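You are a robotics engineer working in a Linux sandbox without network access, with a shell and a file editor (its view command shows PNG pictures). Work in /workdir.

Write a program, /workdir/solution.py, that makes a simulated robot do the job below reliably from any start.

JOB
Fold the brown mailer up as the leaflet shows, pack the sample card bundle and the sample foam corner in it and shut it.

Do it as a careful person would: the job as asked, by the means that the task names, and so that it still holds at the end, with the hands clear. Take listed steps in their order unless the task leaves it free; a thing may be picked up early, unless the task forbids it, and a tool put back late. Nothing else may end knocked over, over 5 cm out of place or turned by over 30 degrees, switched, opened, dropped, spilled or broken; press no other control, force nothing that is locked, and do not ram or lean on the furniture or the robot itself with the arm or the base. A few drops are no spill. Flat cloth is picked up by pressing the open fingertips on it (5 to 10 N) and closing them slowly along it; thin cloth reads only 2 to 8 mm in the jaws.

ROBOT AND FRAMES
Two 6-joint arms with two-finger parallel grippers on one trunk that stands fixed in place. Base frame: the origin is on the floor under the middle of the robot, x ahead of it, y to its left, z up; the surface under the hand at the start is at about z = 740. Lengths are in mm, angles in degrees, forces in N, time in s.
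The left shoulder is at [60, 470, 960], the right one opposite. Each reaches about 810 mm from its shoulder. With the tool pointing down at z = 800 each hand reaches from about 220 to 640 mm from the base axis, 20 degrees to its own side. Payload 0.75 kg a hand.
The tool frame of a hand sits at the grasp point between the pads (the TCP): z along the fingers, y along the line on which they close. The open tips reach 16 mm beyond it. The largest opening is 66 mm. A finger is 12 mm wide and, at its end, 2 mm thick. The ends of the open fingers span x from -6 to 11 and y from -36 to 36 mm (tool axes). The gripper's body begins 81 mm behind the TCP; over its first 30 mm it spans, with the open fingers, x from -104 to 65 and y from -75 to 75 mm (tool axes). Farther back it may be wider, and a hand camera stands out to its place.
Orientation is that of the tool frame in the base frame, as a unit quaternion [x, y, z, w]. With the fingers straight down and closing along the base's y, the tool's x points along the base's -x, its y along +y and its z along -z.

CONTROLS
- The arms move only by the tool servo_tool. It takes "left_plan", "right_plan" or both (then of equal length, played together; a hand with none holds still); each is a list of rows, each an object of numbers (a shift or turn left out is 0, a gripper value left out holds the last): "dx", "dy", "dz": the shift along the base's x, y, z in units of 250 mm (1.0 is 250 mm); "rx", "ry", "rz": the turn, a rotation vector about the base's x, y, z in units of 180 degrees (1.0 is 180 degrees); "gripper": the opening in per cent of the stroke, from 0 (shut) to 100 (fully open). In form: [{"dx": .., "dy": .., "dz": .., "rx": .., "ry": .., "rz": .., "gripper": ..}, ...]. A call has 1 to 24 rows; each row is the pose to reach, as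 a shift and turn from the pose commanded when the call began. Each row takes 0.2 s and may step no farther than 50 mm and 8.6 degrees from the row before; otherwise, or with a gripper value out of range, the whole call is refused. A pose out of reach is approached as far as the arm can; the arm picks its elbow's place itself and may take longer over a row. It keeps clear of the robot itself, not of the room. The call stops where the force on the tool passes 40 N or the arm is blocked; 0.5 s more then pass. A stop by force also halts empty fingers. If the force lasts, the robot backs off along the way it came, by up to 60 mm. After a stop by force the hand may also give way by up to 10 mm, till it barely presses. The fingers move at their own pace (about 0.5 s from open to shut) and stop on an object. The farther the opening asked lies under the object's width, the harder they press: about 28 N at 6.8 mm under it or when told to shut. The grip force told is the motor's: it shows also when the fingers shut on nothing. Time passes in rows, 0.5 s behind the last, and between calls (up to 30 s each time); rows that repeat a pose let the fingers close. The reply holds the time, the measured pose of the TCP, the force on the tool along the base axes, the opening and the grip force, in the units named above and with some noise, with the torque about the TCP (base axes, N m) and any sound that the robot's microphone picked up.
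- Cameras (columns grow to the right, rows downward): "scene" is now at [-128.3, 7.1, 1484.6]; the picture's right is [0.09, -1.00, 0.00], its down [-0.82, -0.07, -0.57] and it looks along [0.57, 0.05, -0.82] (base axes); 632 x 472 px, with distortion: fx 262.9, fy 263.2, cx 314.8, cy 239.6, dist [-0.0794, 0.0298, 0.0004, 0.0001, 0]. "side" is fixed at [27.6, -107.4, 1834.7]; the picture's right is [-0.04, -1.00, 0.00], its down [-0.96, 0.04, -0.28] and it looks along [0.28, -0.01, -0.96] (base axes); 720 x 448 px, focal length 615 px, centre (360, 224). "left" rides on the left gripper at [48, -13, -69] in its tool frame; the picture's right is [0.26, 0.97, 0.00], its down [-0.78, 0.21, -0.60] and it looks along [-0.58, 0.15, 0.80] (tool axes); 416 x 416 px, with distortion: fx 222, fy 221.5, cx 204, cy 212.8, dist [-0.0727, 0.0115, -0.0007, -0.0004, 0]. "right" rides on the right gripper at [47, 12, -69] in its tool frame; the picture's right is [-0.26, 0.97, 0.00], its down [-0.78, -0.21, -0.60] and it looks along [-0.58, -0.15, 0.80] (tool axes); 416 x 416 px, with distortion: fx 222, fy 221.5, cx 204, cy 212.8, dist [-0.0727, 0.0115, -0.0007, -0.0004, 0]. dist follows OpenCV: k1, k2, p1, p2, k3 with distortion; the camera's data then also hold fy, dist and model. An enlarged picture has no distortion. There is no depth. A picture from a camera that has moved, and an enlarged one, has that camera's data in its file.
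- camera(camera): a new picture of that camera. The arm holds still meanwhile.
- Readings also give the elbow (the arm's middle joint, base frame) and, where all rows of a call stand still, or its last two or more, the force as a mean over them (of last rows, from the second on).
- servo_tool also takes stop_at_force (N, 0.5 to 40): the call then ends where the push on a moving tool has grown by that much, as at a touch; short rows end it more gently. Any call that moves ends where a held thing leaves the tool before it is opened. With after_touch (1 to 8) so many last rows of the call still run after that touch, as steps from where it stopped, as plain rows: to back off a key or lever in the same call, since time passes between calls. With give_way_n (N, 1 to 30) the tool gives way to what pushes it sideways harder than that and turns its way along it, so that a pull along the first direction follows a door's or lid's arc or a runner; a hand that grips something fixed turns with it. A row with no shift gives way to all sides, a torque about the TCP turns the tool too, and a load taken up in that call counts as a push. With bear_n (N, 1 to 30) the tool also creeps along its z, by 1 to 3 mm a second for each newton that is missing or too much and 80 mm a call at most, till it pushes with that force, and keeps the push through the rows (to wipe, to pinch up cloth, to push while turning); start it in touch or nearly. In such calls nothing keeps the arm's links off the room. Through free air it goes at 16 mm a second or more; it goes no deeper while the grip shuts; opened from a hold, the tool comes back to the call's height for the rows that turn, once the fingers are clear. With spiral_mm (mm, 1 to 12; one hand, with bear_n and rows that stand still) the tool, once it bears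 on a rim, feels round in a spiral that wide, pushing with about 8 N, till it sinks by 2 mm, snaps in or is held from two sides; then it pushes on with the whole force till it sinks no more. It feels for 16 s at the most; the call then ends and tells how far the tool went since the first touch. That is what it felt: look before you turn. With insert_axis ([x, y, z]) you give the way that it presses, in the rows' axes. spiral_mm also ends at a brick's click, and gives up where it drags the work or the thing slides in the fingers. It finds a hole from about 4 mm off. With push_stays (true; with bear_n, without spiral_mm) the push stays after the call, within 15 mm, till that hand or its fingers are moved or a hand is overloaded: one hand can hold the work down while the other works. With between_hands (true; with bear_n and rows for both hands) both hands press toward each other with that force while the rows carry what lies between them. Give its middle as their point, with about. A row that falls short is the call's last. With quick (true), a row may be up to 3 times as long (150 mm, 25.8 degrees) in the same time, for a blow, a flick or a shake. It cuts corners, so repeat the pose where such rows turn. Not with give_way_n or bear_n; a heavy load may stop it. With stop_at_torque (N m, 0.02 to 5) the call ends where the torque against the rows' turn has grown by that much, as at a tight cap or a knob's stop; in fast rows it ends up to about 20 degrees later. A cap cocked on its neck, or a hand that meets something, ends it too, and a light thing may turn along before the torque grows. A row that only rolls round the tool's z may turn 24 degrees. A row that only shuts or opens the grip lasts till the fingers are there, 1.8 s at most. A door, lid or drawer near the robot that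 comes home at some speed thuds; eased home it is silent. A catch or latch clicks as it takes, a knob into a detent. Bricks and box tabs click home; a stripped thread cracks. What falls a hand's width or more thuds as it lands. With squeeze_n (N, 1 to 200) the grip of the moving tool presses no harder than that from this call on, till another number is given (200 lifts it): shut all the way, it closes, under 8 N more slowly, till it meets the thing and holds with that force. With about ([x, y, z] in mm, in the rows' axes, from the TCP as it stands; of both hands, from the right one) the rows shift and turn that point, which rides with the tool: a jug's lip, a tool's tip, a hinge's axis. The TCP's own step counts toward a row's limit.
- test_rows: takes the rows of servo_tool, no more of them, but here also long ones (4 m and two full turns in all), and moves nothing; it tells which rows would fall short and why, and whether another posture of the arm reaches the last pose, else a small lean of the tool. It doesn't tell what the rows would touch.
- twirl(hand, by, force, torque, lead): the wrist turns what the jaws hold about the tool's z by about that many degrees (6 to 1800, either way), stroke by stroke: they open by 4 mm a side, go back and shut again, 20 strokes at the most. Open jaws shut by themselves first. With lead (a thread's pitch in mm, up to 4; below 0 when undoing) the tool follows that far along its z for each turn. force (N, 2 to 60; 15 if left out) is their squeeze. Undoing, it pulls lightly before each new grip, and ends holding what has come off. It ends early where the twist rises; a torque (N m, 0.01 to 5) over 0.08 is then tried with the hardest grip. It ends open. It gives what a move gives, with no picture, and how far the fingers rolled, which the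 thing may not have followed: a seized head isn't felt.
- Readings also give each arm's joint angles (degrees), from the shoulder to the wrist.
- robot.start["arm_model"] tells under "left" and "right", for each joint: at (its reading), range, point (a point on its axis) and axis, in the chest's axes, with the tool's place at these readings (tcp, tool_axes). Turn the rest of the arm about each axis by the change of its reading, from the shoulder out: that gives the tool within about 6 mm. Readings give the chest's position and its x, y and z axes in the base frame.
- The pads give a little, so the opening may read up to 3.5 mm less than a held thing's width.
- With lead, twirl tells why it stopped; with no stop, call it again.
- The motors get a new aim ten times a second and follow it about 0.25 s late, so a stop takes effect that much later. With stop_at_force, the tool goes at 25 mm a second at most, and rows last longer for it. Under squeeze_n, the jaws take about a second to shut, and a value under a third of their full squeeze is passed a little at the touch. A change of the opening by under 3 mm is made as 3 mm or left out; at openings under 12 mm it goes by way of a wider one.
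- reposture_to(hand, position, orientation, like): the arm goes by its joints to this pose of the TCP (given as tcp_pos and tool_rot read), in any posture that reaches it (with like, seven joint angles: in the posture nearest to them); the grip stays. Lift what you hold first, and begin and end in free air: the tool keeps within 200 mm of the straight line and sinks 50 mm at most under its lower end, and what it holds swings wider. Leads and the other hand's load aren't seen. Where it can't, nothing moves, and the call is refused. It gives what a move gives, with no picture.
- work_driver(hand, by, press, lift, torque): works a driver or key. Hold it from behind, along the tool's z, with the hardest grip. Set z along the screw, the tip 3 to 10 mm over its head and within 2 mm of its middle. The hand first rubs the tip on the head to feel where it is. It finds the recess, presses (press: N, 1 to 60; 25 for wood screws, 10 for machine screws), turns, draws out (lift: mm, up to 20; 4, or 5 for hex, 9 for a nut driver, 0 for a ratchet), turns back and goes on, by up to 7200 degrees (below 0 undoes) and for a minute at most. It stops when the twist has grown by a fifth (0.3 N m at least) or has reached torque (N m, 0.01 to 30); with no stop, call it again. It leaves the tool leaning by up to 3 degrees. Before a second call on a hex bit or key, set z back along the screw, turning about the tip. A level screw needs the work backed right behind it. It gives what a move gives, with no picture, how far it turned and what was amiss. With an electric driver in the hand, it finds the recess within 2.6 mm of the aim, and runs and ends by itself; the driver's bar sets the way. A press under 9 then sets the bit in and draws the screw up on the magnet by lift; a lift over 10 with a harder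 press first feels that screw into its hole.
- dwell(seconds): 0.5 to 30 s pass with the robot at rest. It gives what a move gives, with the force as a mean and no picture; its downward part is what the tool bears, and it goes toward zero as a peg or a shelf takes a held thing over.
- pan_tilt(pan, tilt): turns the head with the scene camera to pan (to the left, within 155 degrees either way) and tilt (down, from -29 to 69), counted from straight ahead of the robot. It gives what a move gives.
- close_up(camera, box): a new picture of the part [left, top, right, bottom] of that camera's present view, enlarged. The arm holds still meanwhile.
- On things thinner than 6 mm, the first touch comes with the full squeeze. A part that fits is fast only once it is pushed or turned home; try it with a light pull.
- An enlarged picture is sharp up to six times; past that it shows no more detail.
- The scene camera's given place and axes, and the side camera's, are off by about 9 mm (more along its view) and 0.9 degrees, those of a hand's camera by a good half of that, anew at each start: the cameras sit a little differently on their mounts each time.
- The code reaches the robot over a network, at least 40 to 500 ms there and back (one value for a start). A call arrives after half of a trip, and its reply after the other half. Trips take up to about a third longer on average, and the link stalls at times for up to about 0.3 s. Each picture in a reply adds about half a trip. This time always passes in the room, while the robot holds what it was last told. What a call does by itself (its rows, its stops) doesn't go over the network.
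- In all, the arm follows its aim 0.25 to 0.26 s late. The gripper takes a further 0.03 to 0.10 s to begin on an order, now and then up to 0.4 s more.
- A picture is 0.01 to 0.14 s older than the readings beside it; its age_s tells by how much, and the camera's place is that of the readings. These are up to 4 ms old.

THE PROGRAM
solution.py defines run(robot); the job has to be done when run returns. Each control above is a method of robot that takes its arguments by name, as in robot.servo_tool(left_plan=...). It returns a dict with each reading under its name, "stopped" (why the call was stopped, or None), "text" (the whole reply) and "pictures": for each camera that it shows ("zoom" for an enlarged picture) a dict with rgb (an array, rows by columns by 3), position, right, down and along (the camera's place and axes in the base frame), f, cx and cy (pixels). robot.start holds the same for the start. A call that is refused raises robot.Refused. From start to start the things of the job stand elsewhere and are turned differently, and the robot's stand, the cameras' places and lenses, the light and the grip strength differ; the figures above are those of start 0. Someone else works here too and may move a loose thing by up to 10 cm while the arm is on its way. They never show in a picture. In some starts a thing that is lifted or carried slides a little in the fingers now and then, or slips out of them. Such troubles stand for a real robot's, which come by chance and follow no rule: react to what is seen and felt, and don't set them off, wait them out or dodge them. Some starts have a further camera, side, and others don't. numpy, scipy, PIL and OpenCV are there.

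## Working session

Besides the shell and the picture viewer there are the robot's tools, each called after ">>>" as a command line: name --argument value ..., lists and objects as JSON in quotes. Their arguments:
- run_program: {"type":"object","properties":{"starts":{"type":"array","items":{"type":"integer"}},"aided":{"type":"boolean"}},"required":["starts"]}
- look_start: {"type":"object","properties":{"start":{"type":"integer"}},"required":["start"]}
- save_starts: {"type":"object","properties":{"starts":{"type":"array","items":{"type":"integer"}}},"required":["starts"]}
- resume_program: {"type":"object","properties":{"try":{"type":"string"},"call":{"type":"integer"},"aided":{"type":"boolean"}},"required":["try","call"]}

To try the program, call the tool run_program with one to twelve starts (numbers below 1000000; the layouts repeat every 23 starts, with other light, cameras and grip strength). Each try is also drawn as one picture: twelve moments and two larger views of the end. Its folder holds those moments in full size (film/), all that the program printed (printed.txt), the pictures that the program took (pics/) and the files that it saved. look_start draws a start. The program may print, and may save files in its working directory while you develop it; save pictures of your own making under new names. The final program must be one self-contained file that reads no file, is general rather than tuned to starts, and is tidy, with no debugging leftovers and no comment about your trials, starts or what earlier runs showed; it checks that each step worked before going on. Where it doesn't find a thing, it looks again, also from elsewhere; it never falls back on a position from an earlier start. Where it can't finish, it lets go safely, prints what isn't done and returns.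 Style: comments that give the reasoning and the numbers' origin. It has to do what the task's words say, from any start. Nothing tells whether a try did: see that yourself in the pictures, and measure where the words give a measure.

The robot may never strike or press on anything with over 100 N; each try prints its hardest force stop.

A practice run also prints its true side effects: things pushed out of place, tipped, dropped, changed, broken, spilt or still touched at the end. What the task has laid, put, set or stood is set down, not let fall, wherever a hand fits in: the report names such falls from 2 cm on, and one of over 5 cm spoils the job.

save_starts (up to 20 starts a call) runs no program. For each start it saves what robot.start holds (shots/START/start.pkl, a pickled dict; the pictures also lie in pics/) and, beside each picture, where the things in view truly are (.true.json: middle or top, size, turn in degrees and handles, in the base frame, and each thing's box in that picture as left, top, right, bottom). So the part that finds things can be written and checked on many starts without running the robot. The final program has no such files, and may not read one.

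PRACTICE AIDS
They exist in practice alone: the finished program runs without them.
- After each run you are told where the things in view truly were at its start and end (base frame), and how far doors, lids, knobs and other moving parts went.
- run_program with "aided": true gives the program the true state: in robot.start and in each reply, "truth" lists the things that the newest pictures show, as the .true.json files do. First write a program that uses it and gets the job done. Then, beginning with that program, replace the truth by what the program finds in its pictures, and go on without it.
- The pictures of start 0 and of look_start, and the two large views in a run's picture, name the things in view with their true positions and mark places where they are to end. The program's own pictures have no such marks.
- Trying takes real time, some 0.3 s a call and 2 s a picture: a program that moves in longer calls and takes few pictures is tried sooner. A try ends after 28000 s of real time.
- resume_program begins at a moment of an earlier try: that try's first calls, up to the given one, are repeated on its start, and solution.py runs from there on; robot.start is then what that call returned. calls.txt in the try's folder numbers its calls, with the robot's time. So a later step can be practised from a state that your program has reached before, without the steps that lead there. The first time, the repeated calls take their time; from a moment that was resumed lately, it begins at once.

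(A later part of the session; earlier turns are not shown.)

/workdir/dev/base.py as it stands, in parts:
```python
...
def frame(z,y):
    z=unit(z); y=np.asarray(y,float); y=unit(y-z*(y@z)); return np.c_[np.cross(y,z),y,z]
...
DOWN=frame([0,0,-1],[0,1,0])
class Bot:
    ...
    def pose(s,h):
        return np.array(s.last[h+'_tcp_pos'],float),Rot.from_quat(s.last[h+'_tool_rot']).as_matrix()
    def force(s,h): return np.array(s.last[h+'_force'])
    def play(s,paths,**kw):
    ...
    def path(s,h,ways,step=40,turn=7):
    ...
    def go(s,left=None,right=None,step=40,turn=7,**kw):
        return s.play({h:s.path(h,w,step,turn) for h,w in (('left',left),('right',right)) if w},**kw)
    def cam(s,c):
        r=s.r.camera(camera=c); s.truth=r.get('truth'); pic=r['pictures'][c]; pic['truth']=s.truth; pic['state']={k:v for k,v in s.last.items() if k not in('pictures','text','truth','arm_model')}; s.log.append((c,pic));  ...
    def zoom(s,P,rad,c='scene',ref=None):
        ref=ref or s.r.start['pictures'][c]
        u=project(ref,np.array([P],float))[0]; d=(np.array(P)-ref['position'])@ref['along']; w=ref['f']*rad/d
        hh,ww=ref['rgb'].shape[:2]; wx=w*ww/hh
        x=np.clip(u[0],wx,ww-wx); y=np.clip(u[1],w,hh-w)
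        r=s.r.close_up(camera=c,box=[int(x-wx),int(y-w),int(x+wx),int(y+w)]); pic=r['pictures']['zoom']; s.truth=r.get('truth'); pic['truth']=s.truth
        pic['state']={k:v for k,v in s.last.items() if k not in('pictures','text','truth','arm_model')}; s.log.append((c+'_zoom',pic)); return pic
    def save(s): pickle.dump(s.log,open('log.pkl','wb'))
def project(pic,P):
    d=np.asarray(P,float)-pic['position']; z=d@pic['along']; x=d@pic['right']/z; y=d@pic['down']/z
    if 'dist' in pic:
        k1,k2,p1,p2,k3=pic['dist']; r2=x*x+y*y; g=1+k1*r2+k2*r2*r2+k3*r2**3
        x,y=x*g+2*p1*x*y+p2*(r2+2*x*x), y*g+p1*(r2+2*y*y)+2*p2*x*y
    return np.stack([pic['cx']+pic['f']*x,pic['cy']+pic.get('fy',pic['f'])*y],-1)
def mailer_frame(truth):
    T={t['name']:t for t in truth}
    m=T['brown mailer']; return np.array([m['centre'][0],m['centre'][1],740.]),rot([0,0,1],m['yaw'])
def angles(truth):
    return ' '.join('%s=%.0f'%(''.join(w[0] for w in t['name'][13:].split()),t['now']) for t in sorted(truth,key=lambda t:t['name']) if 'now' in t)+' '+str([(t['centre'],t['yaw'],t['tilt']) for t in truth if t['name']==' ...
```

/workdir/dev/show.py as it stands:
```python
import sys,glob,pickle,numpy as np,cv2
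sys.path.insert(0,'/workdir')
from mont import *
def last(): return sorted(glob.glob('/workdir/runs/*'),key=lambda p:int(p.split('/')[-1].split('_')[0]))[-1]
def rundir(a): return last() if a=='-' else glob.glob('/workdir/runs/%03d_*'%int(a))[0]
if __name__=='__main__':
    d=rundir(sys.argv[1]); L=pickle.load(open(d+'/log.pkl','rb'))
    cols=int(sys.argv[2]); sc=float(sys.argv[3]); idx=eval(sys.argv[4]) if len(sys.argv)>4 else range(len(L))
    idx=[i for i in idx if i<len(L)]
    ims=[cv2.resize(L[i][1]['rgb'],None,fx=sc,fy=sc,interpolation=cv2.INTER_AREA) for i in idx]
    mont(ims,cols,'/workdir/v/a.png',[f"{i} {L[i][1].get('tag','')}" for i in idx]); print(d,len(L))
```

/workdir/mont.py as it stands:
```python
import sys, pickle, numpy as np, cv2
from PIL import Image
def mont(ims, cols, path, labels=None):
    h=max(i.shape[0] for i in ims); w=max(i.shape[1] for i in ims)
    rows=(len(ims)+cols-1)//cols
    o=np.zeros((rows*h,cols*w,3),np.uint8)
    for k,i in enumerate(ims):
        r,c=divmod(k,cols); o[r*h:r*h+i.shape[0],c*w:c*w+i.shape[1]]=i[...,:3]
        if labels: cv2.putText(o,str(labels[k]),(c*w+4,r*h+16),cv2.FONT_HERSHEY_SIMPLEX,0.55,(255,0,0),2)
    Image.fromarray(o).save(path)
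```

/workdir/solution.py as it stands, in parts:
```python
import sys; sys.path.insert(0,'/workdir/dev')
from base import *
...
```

View /workdir/v/a.png

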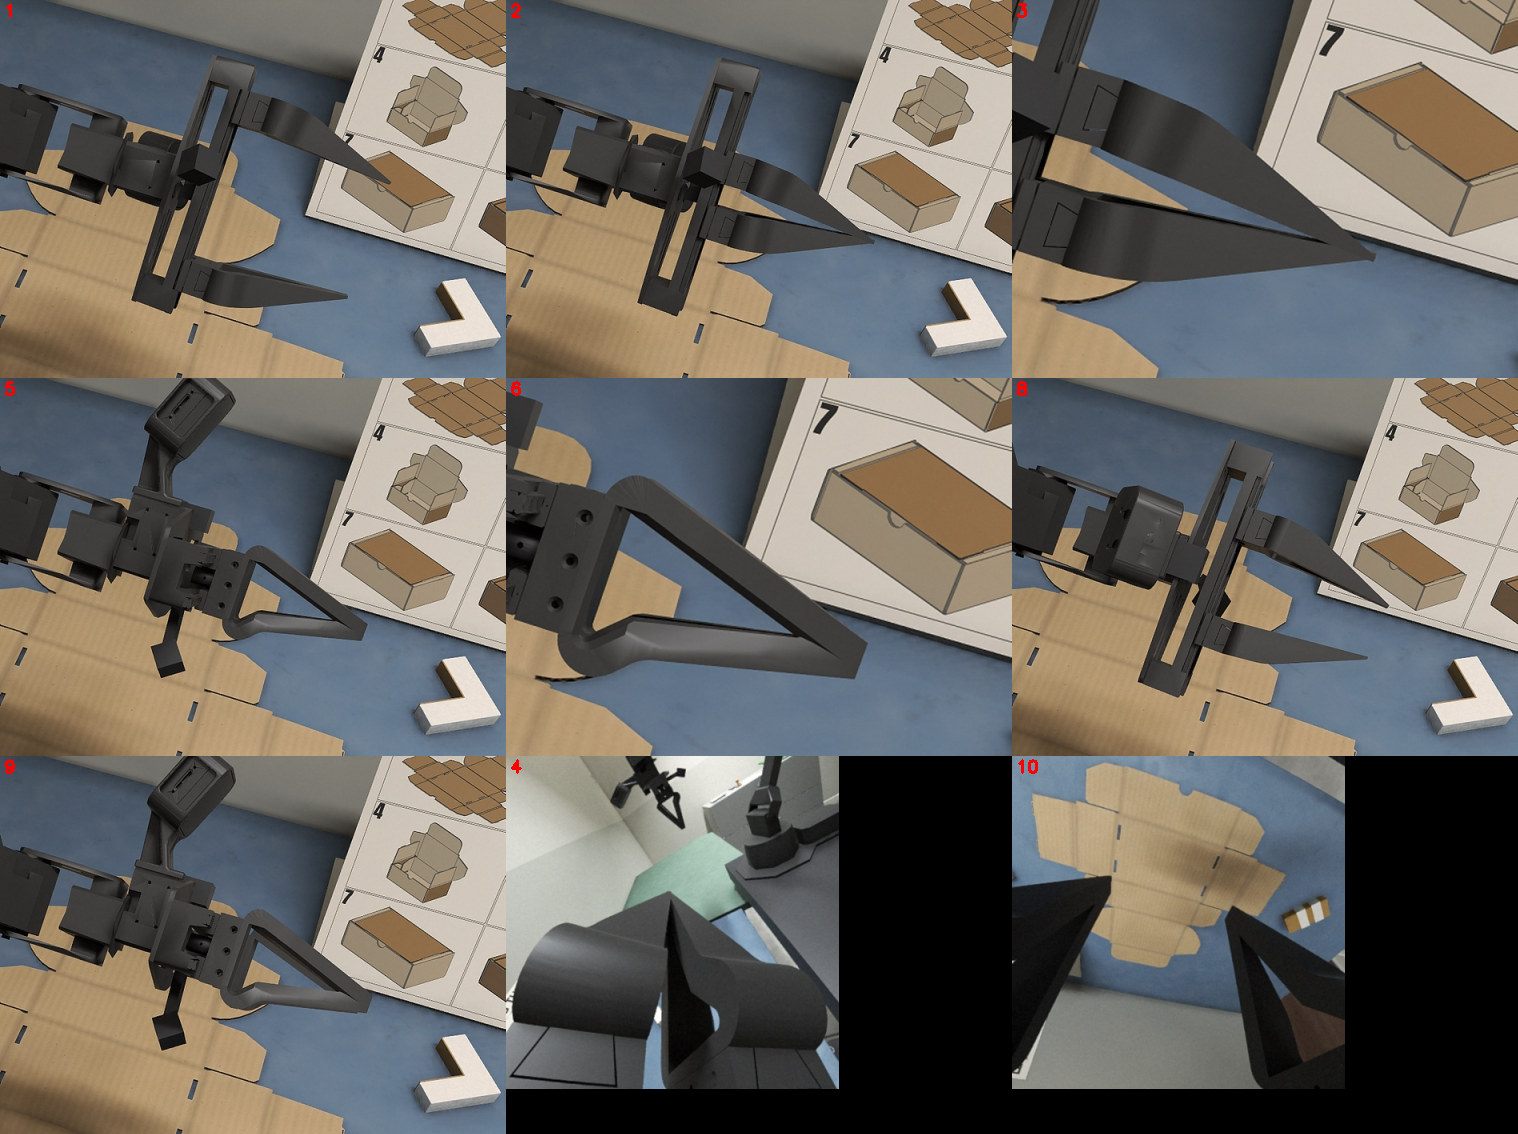

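```bash
cd /workdir; cat > dev/rect.py <<'E'
import sys; sys.path.insert(0,'/workdir/dev')
from base import *
from show import *
def rectify(pic,O,U,V,ur,vr,s,grid=10):
    u=np.arange(ur[0],ur[1],1/s); v=np.arange(vr[1],vr[0],-1/s); uu,vv=np.meshgrid(u,v)
    P=O+uu[...,None]*U+vv[...,None]*V
    q=project(pic,P).astype(np.float32)
    im=cv2.remap(pic['rgb'],q[...,0],q[...,1],cv2.INTER_CUBIC)
    if grid:
        o=im.copy()
        for a in range(int(np.ceil(ur[0]/grid))*grid,ur[1],grid):
            x=int((a-ur[0])*s); cv2.line(o,(x,0),(x,o.shape[0]),(255,255,0) if a%50==0 else (0,255,255),1)
            if a%50==0: cv2.putText(im,str(a),(x+2,12),0,0.4,(255,0,0),1)
        for a in range(int(np.ceil(vr[0]/grid))*grid,vr[1],grid):
            y=int((vr[1]-a)*s); cv2.line(o,(0,y),(o.shape[1],y),(255,255,0) if a%50==0 else (0,255,255),1)
            if a%50==0: cv2.putText(im,str(a),(2,y-2),0,0.4,(255,0,0),1)
        im=cv2.addWeighted(im,0.78,o,0.22,0)
    return im
E
python3 -c "
import sys; sys.path.insert(0,'dev')
from rect import *
L=pickle.load(open('runs/005_start12/log.pkl','rb'))
ims=[]
for i,ax in((1,1),(2,1),(5,0)):
    pic=L[i][1]; st=pic['state']; p=np.array(st['left_tcp_pos']); R=Rot.from_quat(st['left_tool_rot']).as_matrix()
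    pic['rgb']=np.clip((pic['rgb']/255.)**0.6*255,0,255).astype(np.uint8)
    ims.append(rectify(pic,p,R[:,2],R[:,ax],(-200,30),(-120,100),3))
mont(ims,2,'v/a.png')
"

```

```text
(no output)
```

View /workdir/v/a.png

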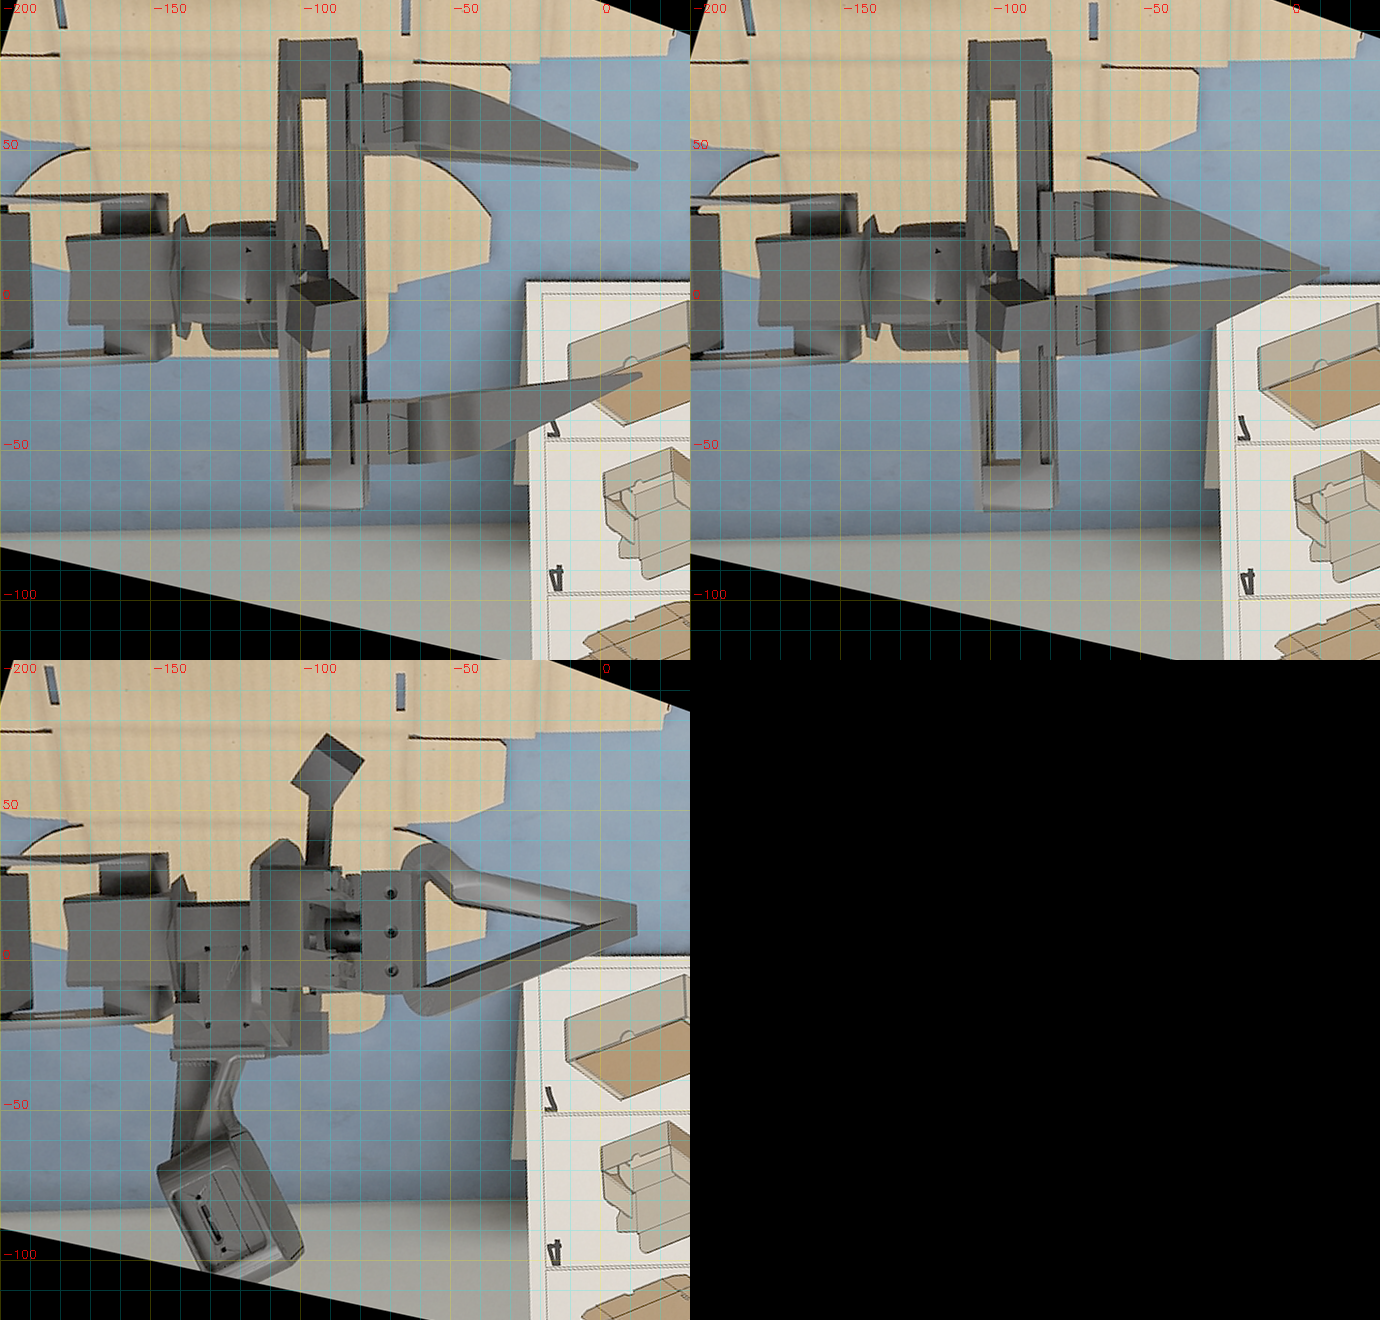

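```bash
cd /workdir; python3 -c "
import sys; sys.path.insert(0,'dev')
from rect import *
import json
L=pickle.load(open('runs/005_start12/log.pkl','rb'))
pic=L[0][1]; O,R=mailer_frame(pic['truth']); print(pic['f'])
im=rectify(pic,O+[0,0,3],R[:,0],R[:,1],(-250,250),(-150,310),2.8)
Image.fromarray(im).save('v/a.png')
"

```

```text
799.7
```

View /workdir/v/a.png

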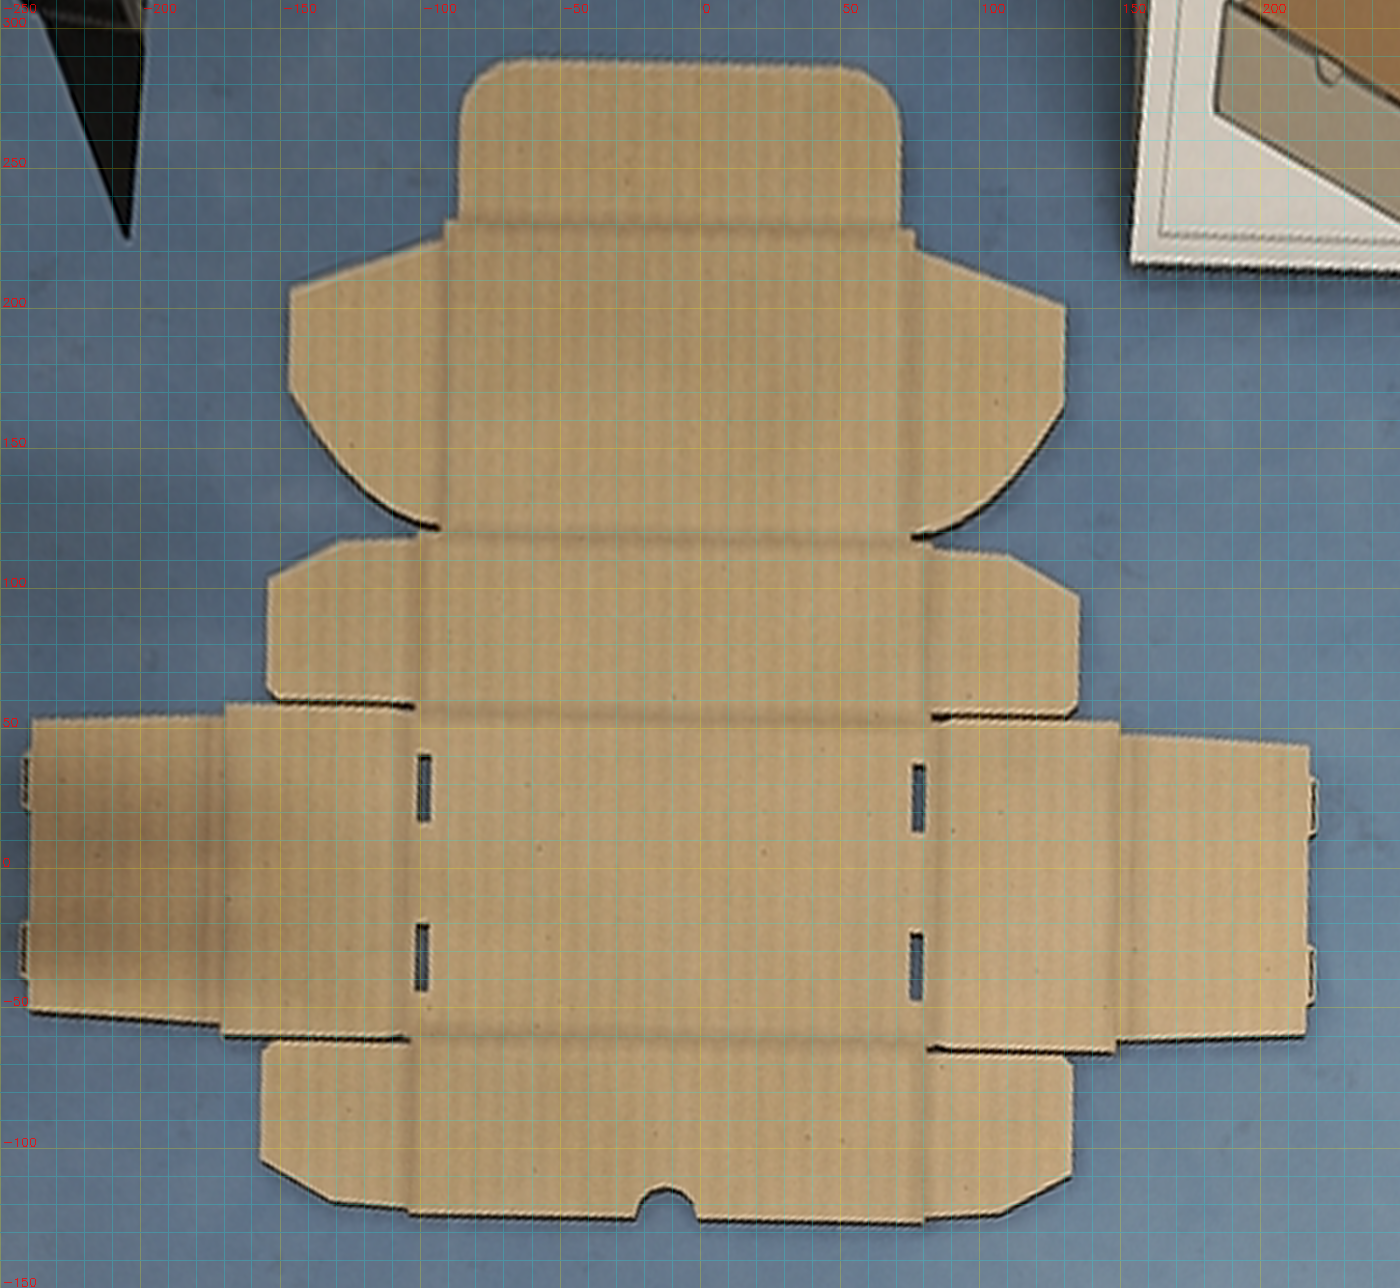

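```bash
cd /workdir; cat > solution.py <<'E'
import sys; sys.path.insert(0,'/workdir/dev')
from base import *
TIP=np.array([2.5,0,15.])
def run(robot):
    b=Bot(robot)
    b.go(left=[([330,350,1000],DOWN,0)],right=[([330,-250,1000],DOWN,0)])
    b.zoom([380,130,740],260)
    O,M=mailer_frame(b.truth)
    def W(p,R): return (O+M@np.array(p,float)-M@R@TIP, M@R)
    def tip(h): p,R=b.pose(h); return (p+R@TIP-O)@M
    def ctip(h): p,R=b.cmd[h]; return (p+R@TIP-O)@M
    def rep(h,tag=''): print(tag,h,'cmd',ctip(h),'tip',tip(h),'F',b.force(h)@M,'rot',np.degrees(Rot.from_matrix(b.pose(h)[1]@b.cmd[h][1].T).as_rotvec())@M)
    RL=frame([0.35,0,-1],[0,-1,0])
    b.go(left=[W([-20,0,40],RL)])
    for z in (20,12,8,4,0,-4,-8,-12,-16):
        b.go(left=[W([-20,0,z],RL)]); rep('left')
        if b.force('left')[2]>14: break
    RR=frame([-1,0,-1],[0,1,0])
    RR=frame([-1,0,-1.1],[1,0,0])
    if RR[1,0]>0: RR=RR@np.diag([-1,-1,1])
    b.go(right=[W([160,-80,60],RR)]); print(b.last['right_joint angles'])
    for z in (20,12,8,4,0,-4,-8,-12):
        b.go(right=[W([160,-80,z],RR)]); rep('right')
        if z<8 and tip('right')[2]-z>5: break
    z0=tip('right')[2]
    def look(tag):
        p=b.zoom(O+M@[110,-70,20],70); p['tag']=tag; print(tag,angles(b.truth))
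    look('down')
    z=z0-2
    for x in (150,145,141,137,133):
        b.go(right=[W([x,-80,z],RR)]); rep('right')
    look('in')
    for a,r in ((10,45),(20,43),(35,40),(50,35),(70,35),(90,35),(110,35)):
        a=np.radians(a); b.go(right=[W([90+r*np.cos(a),-80,z0+r*np.sin(a)],RR)],step=5); rep('right'); look('a%.0f'%np.degrees(a))
    b.go(right=[W([170,-80,60],RR)]); look('away')
    robot.dwell(seconds=10); look('10s')
    b.save()
E
```

```text
(no output)
```

>>> run_program --starts '[12]' --aided true

```text
start 12: the program ran to its end; ended at 53 s after 39 calls; force stops 0; side effects: sample box is still touched; picture: runs/006_start12/film.png
truly, at the start (base frame, mm): brown mailer middle [387.0, 130.0, 741.0], turned -88.0 degrees; sample card bundle middle [391.0, 453.0, 748.0], turned 55.0 degrees; brown mailer inside top [391.0, 130.0, 743.0], turned -88.0 degrees; sample foam corner middle [531.0, -172.0, 748.0], turned 33.0 degrees; brown mailer right wall top middle [391.0, -30.0, 741.0], turned to 0.0 degrees (shut 90.0, open 0.0); brown mailer right inner wall middle [392.0, -64.0, 741.0], turned to 0.0 degrees (shut 90.0, open 0.0); brown mailer right outer wall middle [391.0, 5.0, 741.0], turned to -0.0 degrees (shut 90.0, open 0.0); brown mailer right front ear middle [304.0, 13.0, 741.0], turned to -0.0 degrees (shut 90.0, open 0.0); brown mailer right back ear middle [477.0, 18.0, 741.0], turned to 0.0 degrees (shut 90.0, open 0.0); brown mailer front wall middle [300.0, 128.0, 741.0], turned to 0.0 degrees (shut 90.0, open 0.0); brown mailer back wall middle [475.0, 132.0, 741.0], turned to -0.0 degrees (shut 90.0, open 0.0); brown mailer left wall top middle [383.0, 290.0, 741.0], turned to 0.0 degrees (shut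 90.0, open 0.0); brown mailer left outer wall middle [384.0, 255.0, 741.0], turned to -0.0 degrees (shut 90.0, open 0.0); brown mailer left inner wall middle [382.0, 324.0, 741.0], turned to 0.0 degrees (shut 90.0, open 0.0); brown mailer left front ear middle [298.0, 243.0, 741.0], turned to -0.0 degrees (shut 90.0, open 0.0); brown mailer right lid wing middle [565.0, 30.0, 741.0], turned to 0.0 degrees (shut 90.0, open 0.0)
truly, at the end (base frame, mm): brown mailer middle [389.0, 127.0, 741.0], turned -88.0 degrees; sample card bundle middle [391.0, 453.0, 748.0], turned 55.0 degrees; brown mailer inside top [393.0, 127.0, 743.0], turned -88.0 degrees; sample foam corner middle [531.0, -172.0, 748.0], turned 33.0 degrees; brown mailer right front ear middle [306.0, 10.0, 742.0], turned to 0.0 degrees (shut 90.0, open 0.0); brown mailer front wall middle [302.0, 125.0, 742.0], turned to 0.0 degrees (shut 90.0, open 0.0); brown mailer left outer wall middle [386.0, 252.0, 742.0], turned to 0.0 degrees (shut 90.0, open 0.0); brown mailer back wall middle [478.0, 130.0, 741.0], turned to 0.0 degrees (shut 90.0, open 0.0); brown mailer right inner wall middle [395.0, -67.0, 742.0], turned to -0.0 degrees (shut 90.0, open 0.0); brown mailer right wall top middle [394.0, -32.0, 741.0], turned to -0.0 degrees (shut 90.0, open 0.0); brown mailer left front ear middle [300.0, 240.0, 742.0], turned to 0.0 degrees (shut 90.0, open 0.0); brown mailer right outer wall middle [393.0, 2.0, 741.0], turned to 0.0 degrees (shut 90.0, open 0.0); brown mailer left back ear middle [473.0, 245.0, 742.0], turned to 0.0 degrees (shut 90.0, open 0.0); brown mailer left wall top middle [385.0, 287.0, 742.0], turned to -0.0 degrees (shut 90.0, open 0.0); brown mailer left inner wall middle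 [384.0, 321.0, 742.0], turned to -0.0 degrees (shut 90.0, open 0.0); brown mailer right back ear middle [479.0, 15.0, 742.0], turned to 0.0 degrees (shut 90.0, open 0.0)
truly, parts that move: brown mailer right wall top turns from 90 (shut) to 0 (open) degrees: 0 at the start, 0 to 0 on the way, -0 at the end; brown mailer right inner wall turns from 90 (shut) to 0 (open) degrees: 0 at the start, 0 to 0 on the way, -0 at the end; brown mailer right outer wall turns from 90 (shut) to 0 (open) degrees: -0 at the start, -0 to -0 on the way, 0 at the end; brown mailer right front ear turns from 90 (shut) to 0 (open) degrees: -0 at the start, -0 to -0 on the way, 0 at the end; brown mailer right back ear turns from 90 (shut) to 0 (open) degrees: 0 at the start, 0 to 0 on the way, 0 at the end; brown mailer front wall turns from 90 (shut) to 0 (open) degrees: 0 at the start, 0 to 0 on the way, 0 at the end; brown mailer back wall turns from 90 (shut) to 0 (open) degrees: -0 at the start, -0 to -0 on the way, 0 at the end; brown mailer left wall top turns from 90 (shut) to 0 (open) degrees: 0 at the start, 0 to 0 on the way, -0 at the end
 rot [-0.1  0.3 -0.9]
 right cmd [160. -80.   4.] tip [166.2 -81.5   9.4] F [ 1.  -0.9  1.5] rot [-0.1  0.3 -0.9]
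down bw=0 fw=0 lbe=0 lfe=0 liw=-0 low=0 lwt=-0 rbe=0 rfe=0 riw=-0 row=0 rwt=0 [([389.0, 128.0, 741.0], -88.0, 0)]
 right cmd [150.  -80.    7.4] tip [156.1 -82.6  12.4] F [ 1.7 -1.2  1.5] rot [ 0.1  0.3 -0.7]
 right cmd [145.  -80.    7.4] tip [152.1 -81.6  11.5] F [ 0.9 -0.9  0.6] rot [ 0.   0.3 -0.7]
 right cmd [141.  -80.    7.4] tip [147.5 -81.6  11.6] F [ 0.9 -1.1  1.2] rot [ 0.1  0.3 -0.6]
 right cmd [137.  -80.    7.4] tip [143.9 -81.2  11.9] F [ 2.2 -0.4  0.7] rot [ 0.1  0.3 -0.7]
 right cmd [133.  -80.    7.4] tip [139.  -81.4  12. ] F [ 2.  -1.6  1.2] rot [ 0.1  0.3 -0.7]
in bw=0 fw=0 lbe=0 lfe=0 liw=-0 low=0 lwt=-0 rbe=0 rfe=0 riw=-0 row=0 rwt=0 [([389.0, 128.0, 741.0], -88.0, 0)]
 right cmd [134.3 -80.   17.2] tip [140.6 -83.   11.3] F [-1.2  0.1 -1.9] rot [-0.4 -0.4 -0.6]
a10 bw=0 fw=0 lbe=0 lfe=0 liw=-0 low=0 lwt=-0 rbe=0 rfe=0 riw=-0 row=0 rwt=0 [([389.0, 128.0, 741.0], -88.0, 0)]
 right cmd [130.4 -80.   24.1] tip [140.7 -83.3  15.4] F [-1.  -0.3 -1.6] rot [-0.8 -0.8 -0.8]
a20 bw=0 fw=0 lbe=0 lfe=0 liw=-0 low=0 lwt=-0 rbe=0 rfe=0 riw=-0 row=0 rwt=0 [([389.0, 128.0, 741.0], -88.0, 0)]
 right cmd [122.8 -80.   32.3] tip [132.7 -84.   23.7] F [ 0.3  0.1 -2.5] rot [-0.9 -0.8 -0.7]
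a35 bw=0 fw=0 lbe=0 lfe=0 liw=-0 low=0 lwt=-0 rbe=0 rfe=0 riw=-0 row=0 rwt=0 [([389.0, 128.0, 741.0], -88.0, 0)]
 right cmd [112.5 -80.   36.2] tip [121.  -81.6  32.1] F [ 1.4 -0.3 -0.9] rot [-0.4 -0.3 -0.7]
a50 bw=0 fw=0 lbe=0 lfe=0 liw=-0 low=0 lwt=-0 rbe=0 rfe=0 riw=-0 row=0 rwt=0 [([389.0, 128.0, 741.0], -88.0, 0)]
 right cmd [102.  -80.   42.2] tip [110.4 -81.9  39.2] F [-0.2 -1.  -0.5] rot [-0.4 -0.3 -0.7]
a70 bw=0 fw=0 lbe=0 lfe=0 liw=-0 low=0 lwt=-0 rbe=0 rfe=0 riw=-0 row=0 rwt=0 [([389.0, 128.0, 741.0], -88.0, 0)]
 right cmd [ 90.  -80.   44.4] tip [ 96.5 -81.3  47.7] F [ 1.5 -1.4  0.7] rot [-0.   0.2 -0.5]
a90 bw=0 fw=0 lbe=0 lfe=0 liw=-0 low=0 lwt=-0 rbe=0 rfe=0 riw=-0 row=0 rwt=0 [([389.0, 128.0, 741.0], -88.0, 0)]
 right cmd [ 78.  -80.   42.2] tip [ 85.6 -80.4  44.8] F [ 1.4 -1.4  0.8] rot [-0.   0.2 -0.5]
a110 bw=0 fw=0 lbe=0 lfe=0 liw=-0 low=0 lwt=-0 rbe=0 rfe=0 riw=-0 row=0 rwt=0 [([389.0, 128.0, 741.0], -88.0, 0)]
away bw=0 fw=0 lbe=0 lfe=0 liw=-0 low=0 lwt=-0 rbe=0 rfe=0 riw=-0 row=0 rwt=0 [([389.0, 127.0, 741.0], -88.0, 0)]
10s bw=0 fw=0 lbe=0 lfe=0 liw=-0 low=0 lwt=-0 rbe=0 rfe=0 riw=-0 row=0 rwt=-0 [([389.0, 127.0, 741.0], -88.0, 0)]
```

```bash
cd /workdir; python3 dev/show.py - 4 0.6 "range(1,13)"; cat $(ls -d runs/* | tail -1)/printed.txt | head -24
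```

```text
/workdir/runs/006_start12 12
 left cmd [-20.  -0.  20.] tip [-25.6  -3.   19.7] F [-1.2 -1.4  0.5] rot [-0.6  1.8  0.3]
 left cmd [-20.  -0.  12.] tip [-25.2  -2.6  11.8] F [-0.3 -0.8  1.4] rot [-0.5  1.7  0.2]
 left cmd [-20.  -0.   8.] tip [-24.9  -2.5   8.4] F [-1.1 -1.7  0.8] rot [-0.6  1.8  0.3]
 left cmd [-20.  -0.   4.] tip [-24.5  -2.2   6.2] F [-1.  -1.5  1.2] rot [-0.4  1.6  0.1]
 left cmd [-20.  -0.   0.] tip [-23.4  -1.3   6. ] F [-4.3 -2.7 10.7] rot [-0.1  1.3  0.2]
 left cmd [-20.  -0.  -4.] tip [-22.2  -0.6   5.6] F [-6.4 -5.2 16.9] rot [0.1 1.  0.1]
[48.0, 28.1, 0.0, 112.8, 78.9, 28.3, -22.7]
 right cmd [160. -80.  20.] tip [168.  -83.6  24.7] F [ 1.8 -0.9  0.7] rot [-0.1  0.2 -0.4]
 right cmd [160. -80.  12.] tip [166.7 -82.2  16.9] F [ 2.3 -1.1  1.3] rot [-0.1  0.2 -0.7]
 right cmd [160. -80.   8.] tip [166.5 -82.2  12.8] F [-0.  -0.3  1.2] rot [-0.1  0.3 -0.9]
 right cmd [160. -80.   4.] tip [166.2 -81.5   9.4] F [ 1.  -0.9  1.5] rot [-0.1  0.3 -0.9]
down bw=0 fw=0 lbe=0 lfe=0 liw=-0 low=0 lwt=-0 rbe=0 rfe=0 riw=-0 row=0 rwt=0 [([389.0, 128.0, 741.0], -88.0, 0)]
 right cmd [150.  -80.    7.4] tip [156.1 -82.6  12.4] F [ 1.7 -1.2  1.5] rot [ 0.1  0.3 -0.7]
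 right cmd [145.  -80.    7.4] tip [152.1 -81.6  11.5] F [ 0.9 -0.9  0.6] rot [ 0.   0.3 -0.7]
 right cmd [141.  -80.    7.4] tip [147.5 -81.6  11.6] F [ 0.9 -1.1  1.2] rot [ 0.1  0.3 -0.6]
 right cmd [137.  -80.    7.4] tip [143.9 -81.2  11.9] F [ 2.2 -0.4  0.7] rot [ 0.1  0.3 -0.7]
 right cmd [133.  -80.    7.4] tip [139.  -81.4  12. ] F [ 2.  -1.6  1.2] rot [ 0.1  0.3 -0.7]
in bw=0 fw=0 lbe=0 lfe=0 liw=-0 low=0 lwt=-0 rbe=0 rfe=0 riw=-0 row=0 rwt=0 [([389.0, 128.0, 741.0], -88.0, 0)]
 right cmd [134.3 -80.   17.2] tip [140.6 -83.   11.3] F [-1.2  0.1 -1.9] rot [-0.4 -0.4 -0.6]
a10 bw=0 fw=0 lbe=0 lfe=0 liw=-0 low=0 lwt=-0 rbe=0 rfe=0 riw=-0 row=0 rwt=0 [([389.0, 128.0, 741.0], -88.0, 0)]
 right cmd [130.4 -80.   24.1] tip [140.7 -83.3  15.4] F [-1.  -0.3 -1.6] rot [-0.8 -0.8 -0.8]
a20 bw=0 fw=0 lbe=0 lfe=0 liw=-0 low=0 lwt=-0 rbe=0 rfe=0 riw=-0 row=0 rwt=0 [([389.0, 128.0, 741.0], -88.0, 0)]
 right cmd [122.8 -80.   32.3] tip [132.7 -84.   23.7] F [ 0.3  0.1 -2.5] rot [-0.9 -0.8 -0.7]
a35 bw=0 fw=0 lbe=0 lfe=0 liw=-0 low=0 lwt=-0 rbe=0 rfe=0 riw=-0 row=0 rwt=0 [([389.0, 128.0, 741.0], -88.0, 0)]
```

View /workdir/v/a.png

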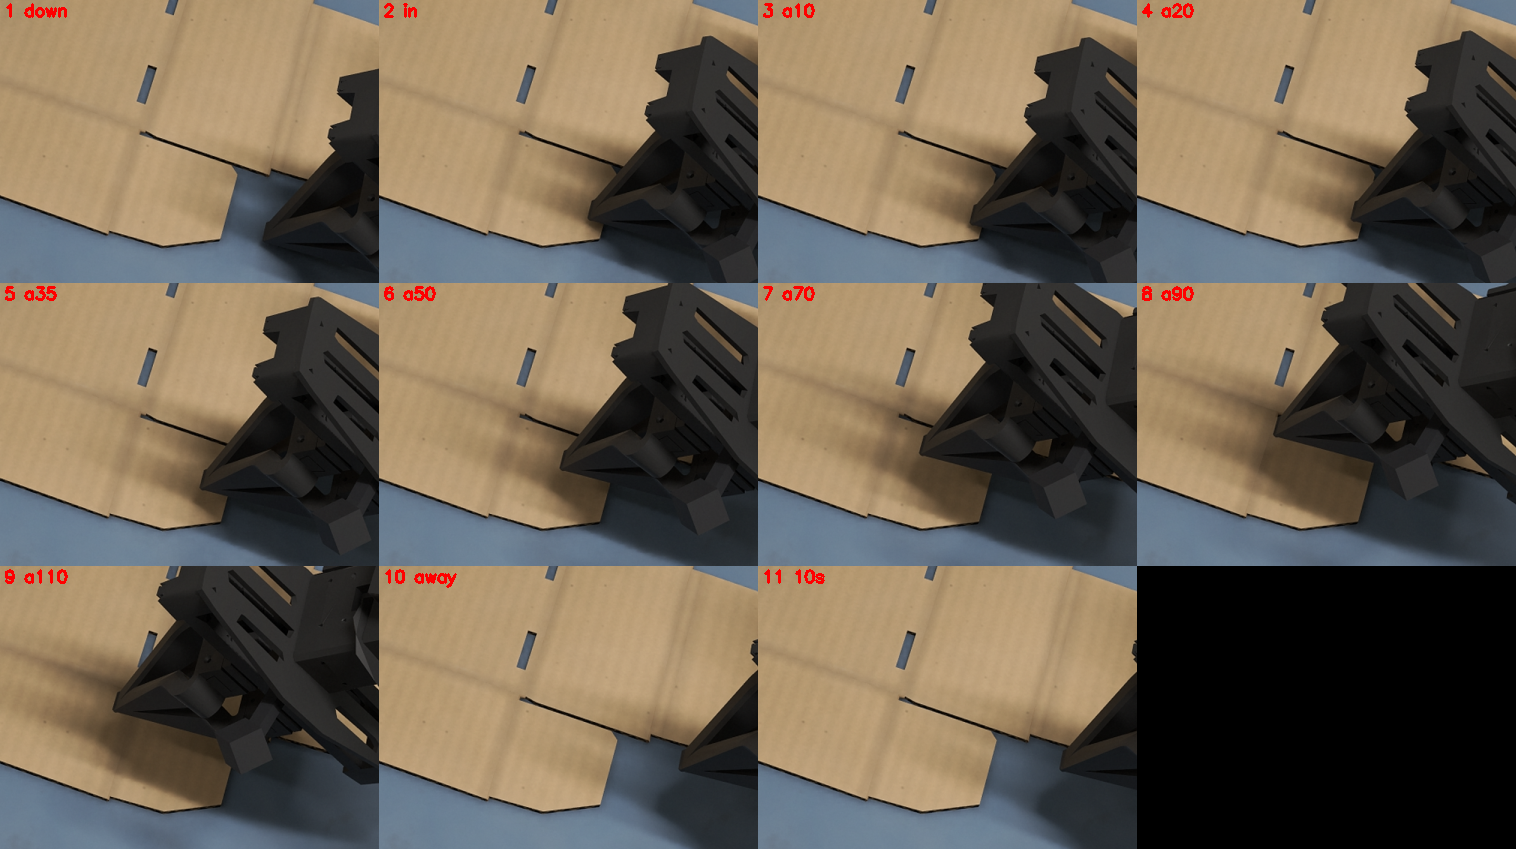

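```bash
cd /workdir; cat > dev/kin.py <<'E'
import numpy as np
from scipy.spatial.transform import Rotation as Rot
def rodr(a,t):
    K=np.array([[0,-a[2],a[1]],[a[2],0,-a[0]],[-a[1],a[0],0]]); return np.eye(3)+np.sin(t)*K+(1-np.cos(t))*K@K
J6=[0,1,3,4,5,6]
class Kin:
    def __init__(s,model,chest):
        s.at=np.radians(np.array(model['at'])[J6]); s.lim=np.radians(np.array(model['range'])[J6])
        s.pt=np.array(model['point'])[J6]+chest; a=np.array(model['axis'])[J6]; s.ax=a/np.linalg.norm(a,axis=1)[:,None]
        s.p=np.array(model['tcp'])+chest; s.R=Rot.from_matrix(np.array(model['tool_axes']).T).as_matrix()
    def fk(s,q,full=False):
        R=np.eye(3); t=np.zeros(3); P=[];A=[]
        for i in range(6):
            P.append(R@s.pt[i]+t); A.append(R@s.ax[i])
            Q=rodr(s.ax[i],q[i]-s.at[i]); t=t+R@(s.pt[i]-Q@s.pt[i]); R=R@Q
        p=R@s.p+t
        if full: return p,R@s.R,np.array(P),np.array(A)
        return p,R@s.R
    def jac(s,q):
        p,R,P,A=s.fk(q,True); return p,R,np.r_[np.cross(A,p-P).T,A.T]
    def ik(s,p,R,q,it=30):
        q=np.array(q,float)
        for _ in range(it):
            p1,R1,J=s.jac(q); e=np.r_[p-p1,200*Rot.from_matrix(R@R1.T).as_rotvec()]
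            if np.abs(e).max()<0.01: break
            J[3:]*=200; d=np.linalg.solve(J.T@J+4*np.eye(6),J.T@e); q+=d*min(1,0.4/np.abs(d).max())
        return q,np.linalg.norm(e)
E
cat > solution.py <<'E'
import sys; sys.path.insert(0,'/workdir/dev')
from base import *
from kin import *
def run(robot):
    b=Bot(robot); s=robot.start; rng=np.random.default_rng(0)
    K={h:Kin(s['arm_model'][h],np.array(s['chest position'])) for h in H}
    b.zoom([380,130,740],260)
    O,M=mailer_frame(b.truth)
    rec=[]
    for h,p in (('left',[380,330,930]),('right',[380,-130,930])):
        q=[0,1,0,0]
        b.last=robot.reposture_to(hand=h,position=p,orientation=q); b.cmd[h]=(np.array(p,float),Rot.from_quat(q).as_matrix())
        print(b.last['text'][:0],b.pose(h)[0]-p)
    q0={h:K[h].ik(*b.cmd[h],np.radians(np.array(b.last[h+'_joint angles'])[J6]))[0] for h in H}
    q={h:q0[h].copy() for h in H}
    for i in range(60):
        paths={}
        for h in H:
            amp=np.radians([3,3,3,8,8,8])*(1 if i%2==0 else 0.25)
            qn=(q0[h] if i%2==0 else q[h])+rng.uniform(-1,1,6)*amp
            paths[h]=[(*K[h].fk(q[h]+(qn-q[h])*k/5),0) for k in range(1,6)]
            q[h]=qn
        b.play(paths)
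        rec.append({h:(q[h].copy(),b.last[h+'_joint angles'],b.pose(h),b.force(h),b.last[h+'_wrist_torque']) for h in H})
        if i%10==0:
            b.last=robot.dwell(seconds=2)
            rec.append({h:(q[h].copy(),b.last[h+'_joint angles'],b.pose(h),b.force(h),b.last[h+'_wrist_torque']) for h in H})
    pickle.dump((s['arm_model'],s['chest position'],rec),open('rec.pkl','wb'))
    b.save()
E
```

```text
(no output)
```

>>> run_program --starts '[12]' --aided true

```text
start 12: the program ran to its end; ended at 133 s after 69 calls; force stops 0; side effects: none; picture: runs/007_start12/film.png
truly, at the start (base frame, mm): brown mailer middle [387.0, 130.0, 741.0], turned -88.0 degrees; sample card bundle middle [391.0, 453.0, 748.0], turned 55.0 degrees; brown mailer inside top [391.0, 130.0, 743.0], turned -88.0 degrees; sample foam corner middle [531.0, -172.0, 748.0], turned 33.0 degrees; brown mailer right wall top middle [391.0, -30.0, 741.0], turned to 0.0 degrees (shut 90.0, open 0.0); brown mailer right inner wall middle [392.0, -64.0, 741.0], turned to 0.0 degrees (shut 90.0, open 0.0); brown mailer right outer wall middle [391.0, 5.0, 741.0], turned to -0.0 degrees (shut 90.0, open 0.0); brown mailer right front ear middle [304.0, 13.0, 741.0], turned to -0.0 degrees (shut 90.0, open 0.0); brown mailer right back ear middle [477.0, 18.0, 741.0], turned to 0.0 degrees (shut 90.0, open 0.0); brown mailer front wall middle [300.0, 128.0, 741.0], turned to 0.0 degrees (shut 90.0, open 0.0); brown mailer back wall middle [475.0, 132.0, 741.0], turned to -0.0 degrees (shut 90.0, open 0.0); brown mailer left wall top middle [383.0, 290.0, 741.0], turned to 0.0 degrees (shut 90.0, open 0.0); brown mailer left outer wall middle [384.0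, 255.0, 741.0], turned to -0.0 degrees (shut 90.0, open 0.0); brown mailer left inner wall middle [382.0, 324.0, 741.0], turned to 0.0 degrees (shut 90.0, open 0.0); brown mailer left front ear middle [298.0, 243.0, 741.0], turned to -0.0 degrees (shut 90.0, open 0.0); brown mailer right lid wing middle [565.0, 30.0, 741.0], turned to 0.0 degrees (shut 90.0, open 0.0)
truly, at the end (base frame, mm): brown mailer middle [387.0, 130.0, 741.0], turned -88.0 degrees; sample card bundle middle [391.0, 453.0, 748.0], turned 55.0 degrees; brown mailer inside top [391.0, 130.0, 743.0], turned -88.0 degrees; sample foam corner middle [531.0, -172.0, 748.0], turned 33.0 degrees; brown mailer left inner wall middle [382.0, 324.0, 741.0], turned to 0.0 degrees (shut 90.0, open 0.0); brown mailer left wall top middle [383.0, 290.0, 741.0], turned to 0.0 degrees (shut 90.0, open 0.0); brown mailer left outer wall middle [384.0, 255.0, 741.0], turned to -0.0 degrees (shut 90.0, open 0.0); brown mailer right inner wall middle [392.0, -64.0, 741.0], turned to 0.0 degrees (shut 90.0, open 0.0); brown mailer left front ear middle [298.0, 243.0, 741.0], turned to -0.0 degrees (shut 90.0, open 0.0); brown mailer right wall top middle [391.0, -30.0, 741.0], turned to 0.0 degrees (shut 90.0, open 0.0); brown mailer left back ear middle [471.0, 247.0, 741.0], turned to 0.0 degrees (shut 90.0, open 0.0); brown mailer right outer wall middle [391.0, 5.0, 741.0], turned to -0.0 degrees (shut 90.0, open 0.0); brown mailer right front ear middle [304.0, 13.0, 741.0], turned to -0.0 degrees (shut 90.0, open 0.0); brown mailer right back ear middle [477.0, 18.0, 741.0], turned to 0.0 degrees (shut 90.0, open 0.0); brown mailer front wall middle [300.0, 128.0, 741.0], turned to 0.0 degrees (shut 90.0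, open 0.0); brown mailer left lid wing middle [559.0, 240.0, 741.0], turned to 0.0 degrees (shut 90.0, open 0.0)
truly, parts that move: brown mailer right wall top turns from 90 (shut) to 0 (open) degrees: 0 at the start, 0 to 0 on the way, 0 at the end; brown mailer right inner wall turns from 90 (shut) to 0 (open) degrees: 0 at the start, 0 to 0 on the way, 0 at the end; brown mailer right outer wall turns from 90 (shut) to 0 (open) degrees: -0 at the start, -0 to -0 on the way, -0 at the end; brown mailer right front ear turns from 90 (shut) to 0 (open) degrees: -0 at the start, -0 to -0 on the way, -0 at the end; brown mailer right back ear turns from 90 (shut) to 0 (open) degrees: 0 at the start, 0 to 0 on the way, 0 at the end; brown mailer front wall turns from 90 (shut) to 0 (open) degrees: 0 at the start, 0 to 0 on the way, 0 at the end; brown mailer back wall turns from 90 (shut) to 0 (open) degrees: -0 at the start, -0 to -0 on the way, -0 at the end; brown mailer left wall top turns from 90 (shut) to 0 (open) degrees: 0 at the start, 0 to 0 on the way, 0 at the end
 [-1.6 -1.4 -1.3]
 [ -2.5   0.5 -15. ]
```

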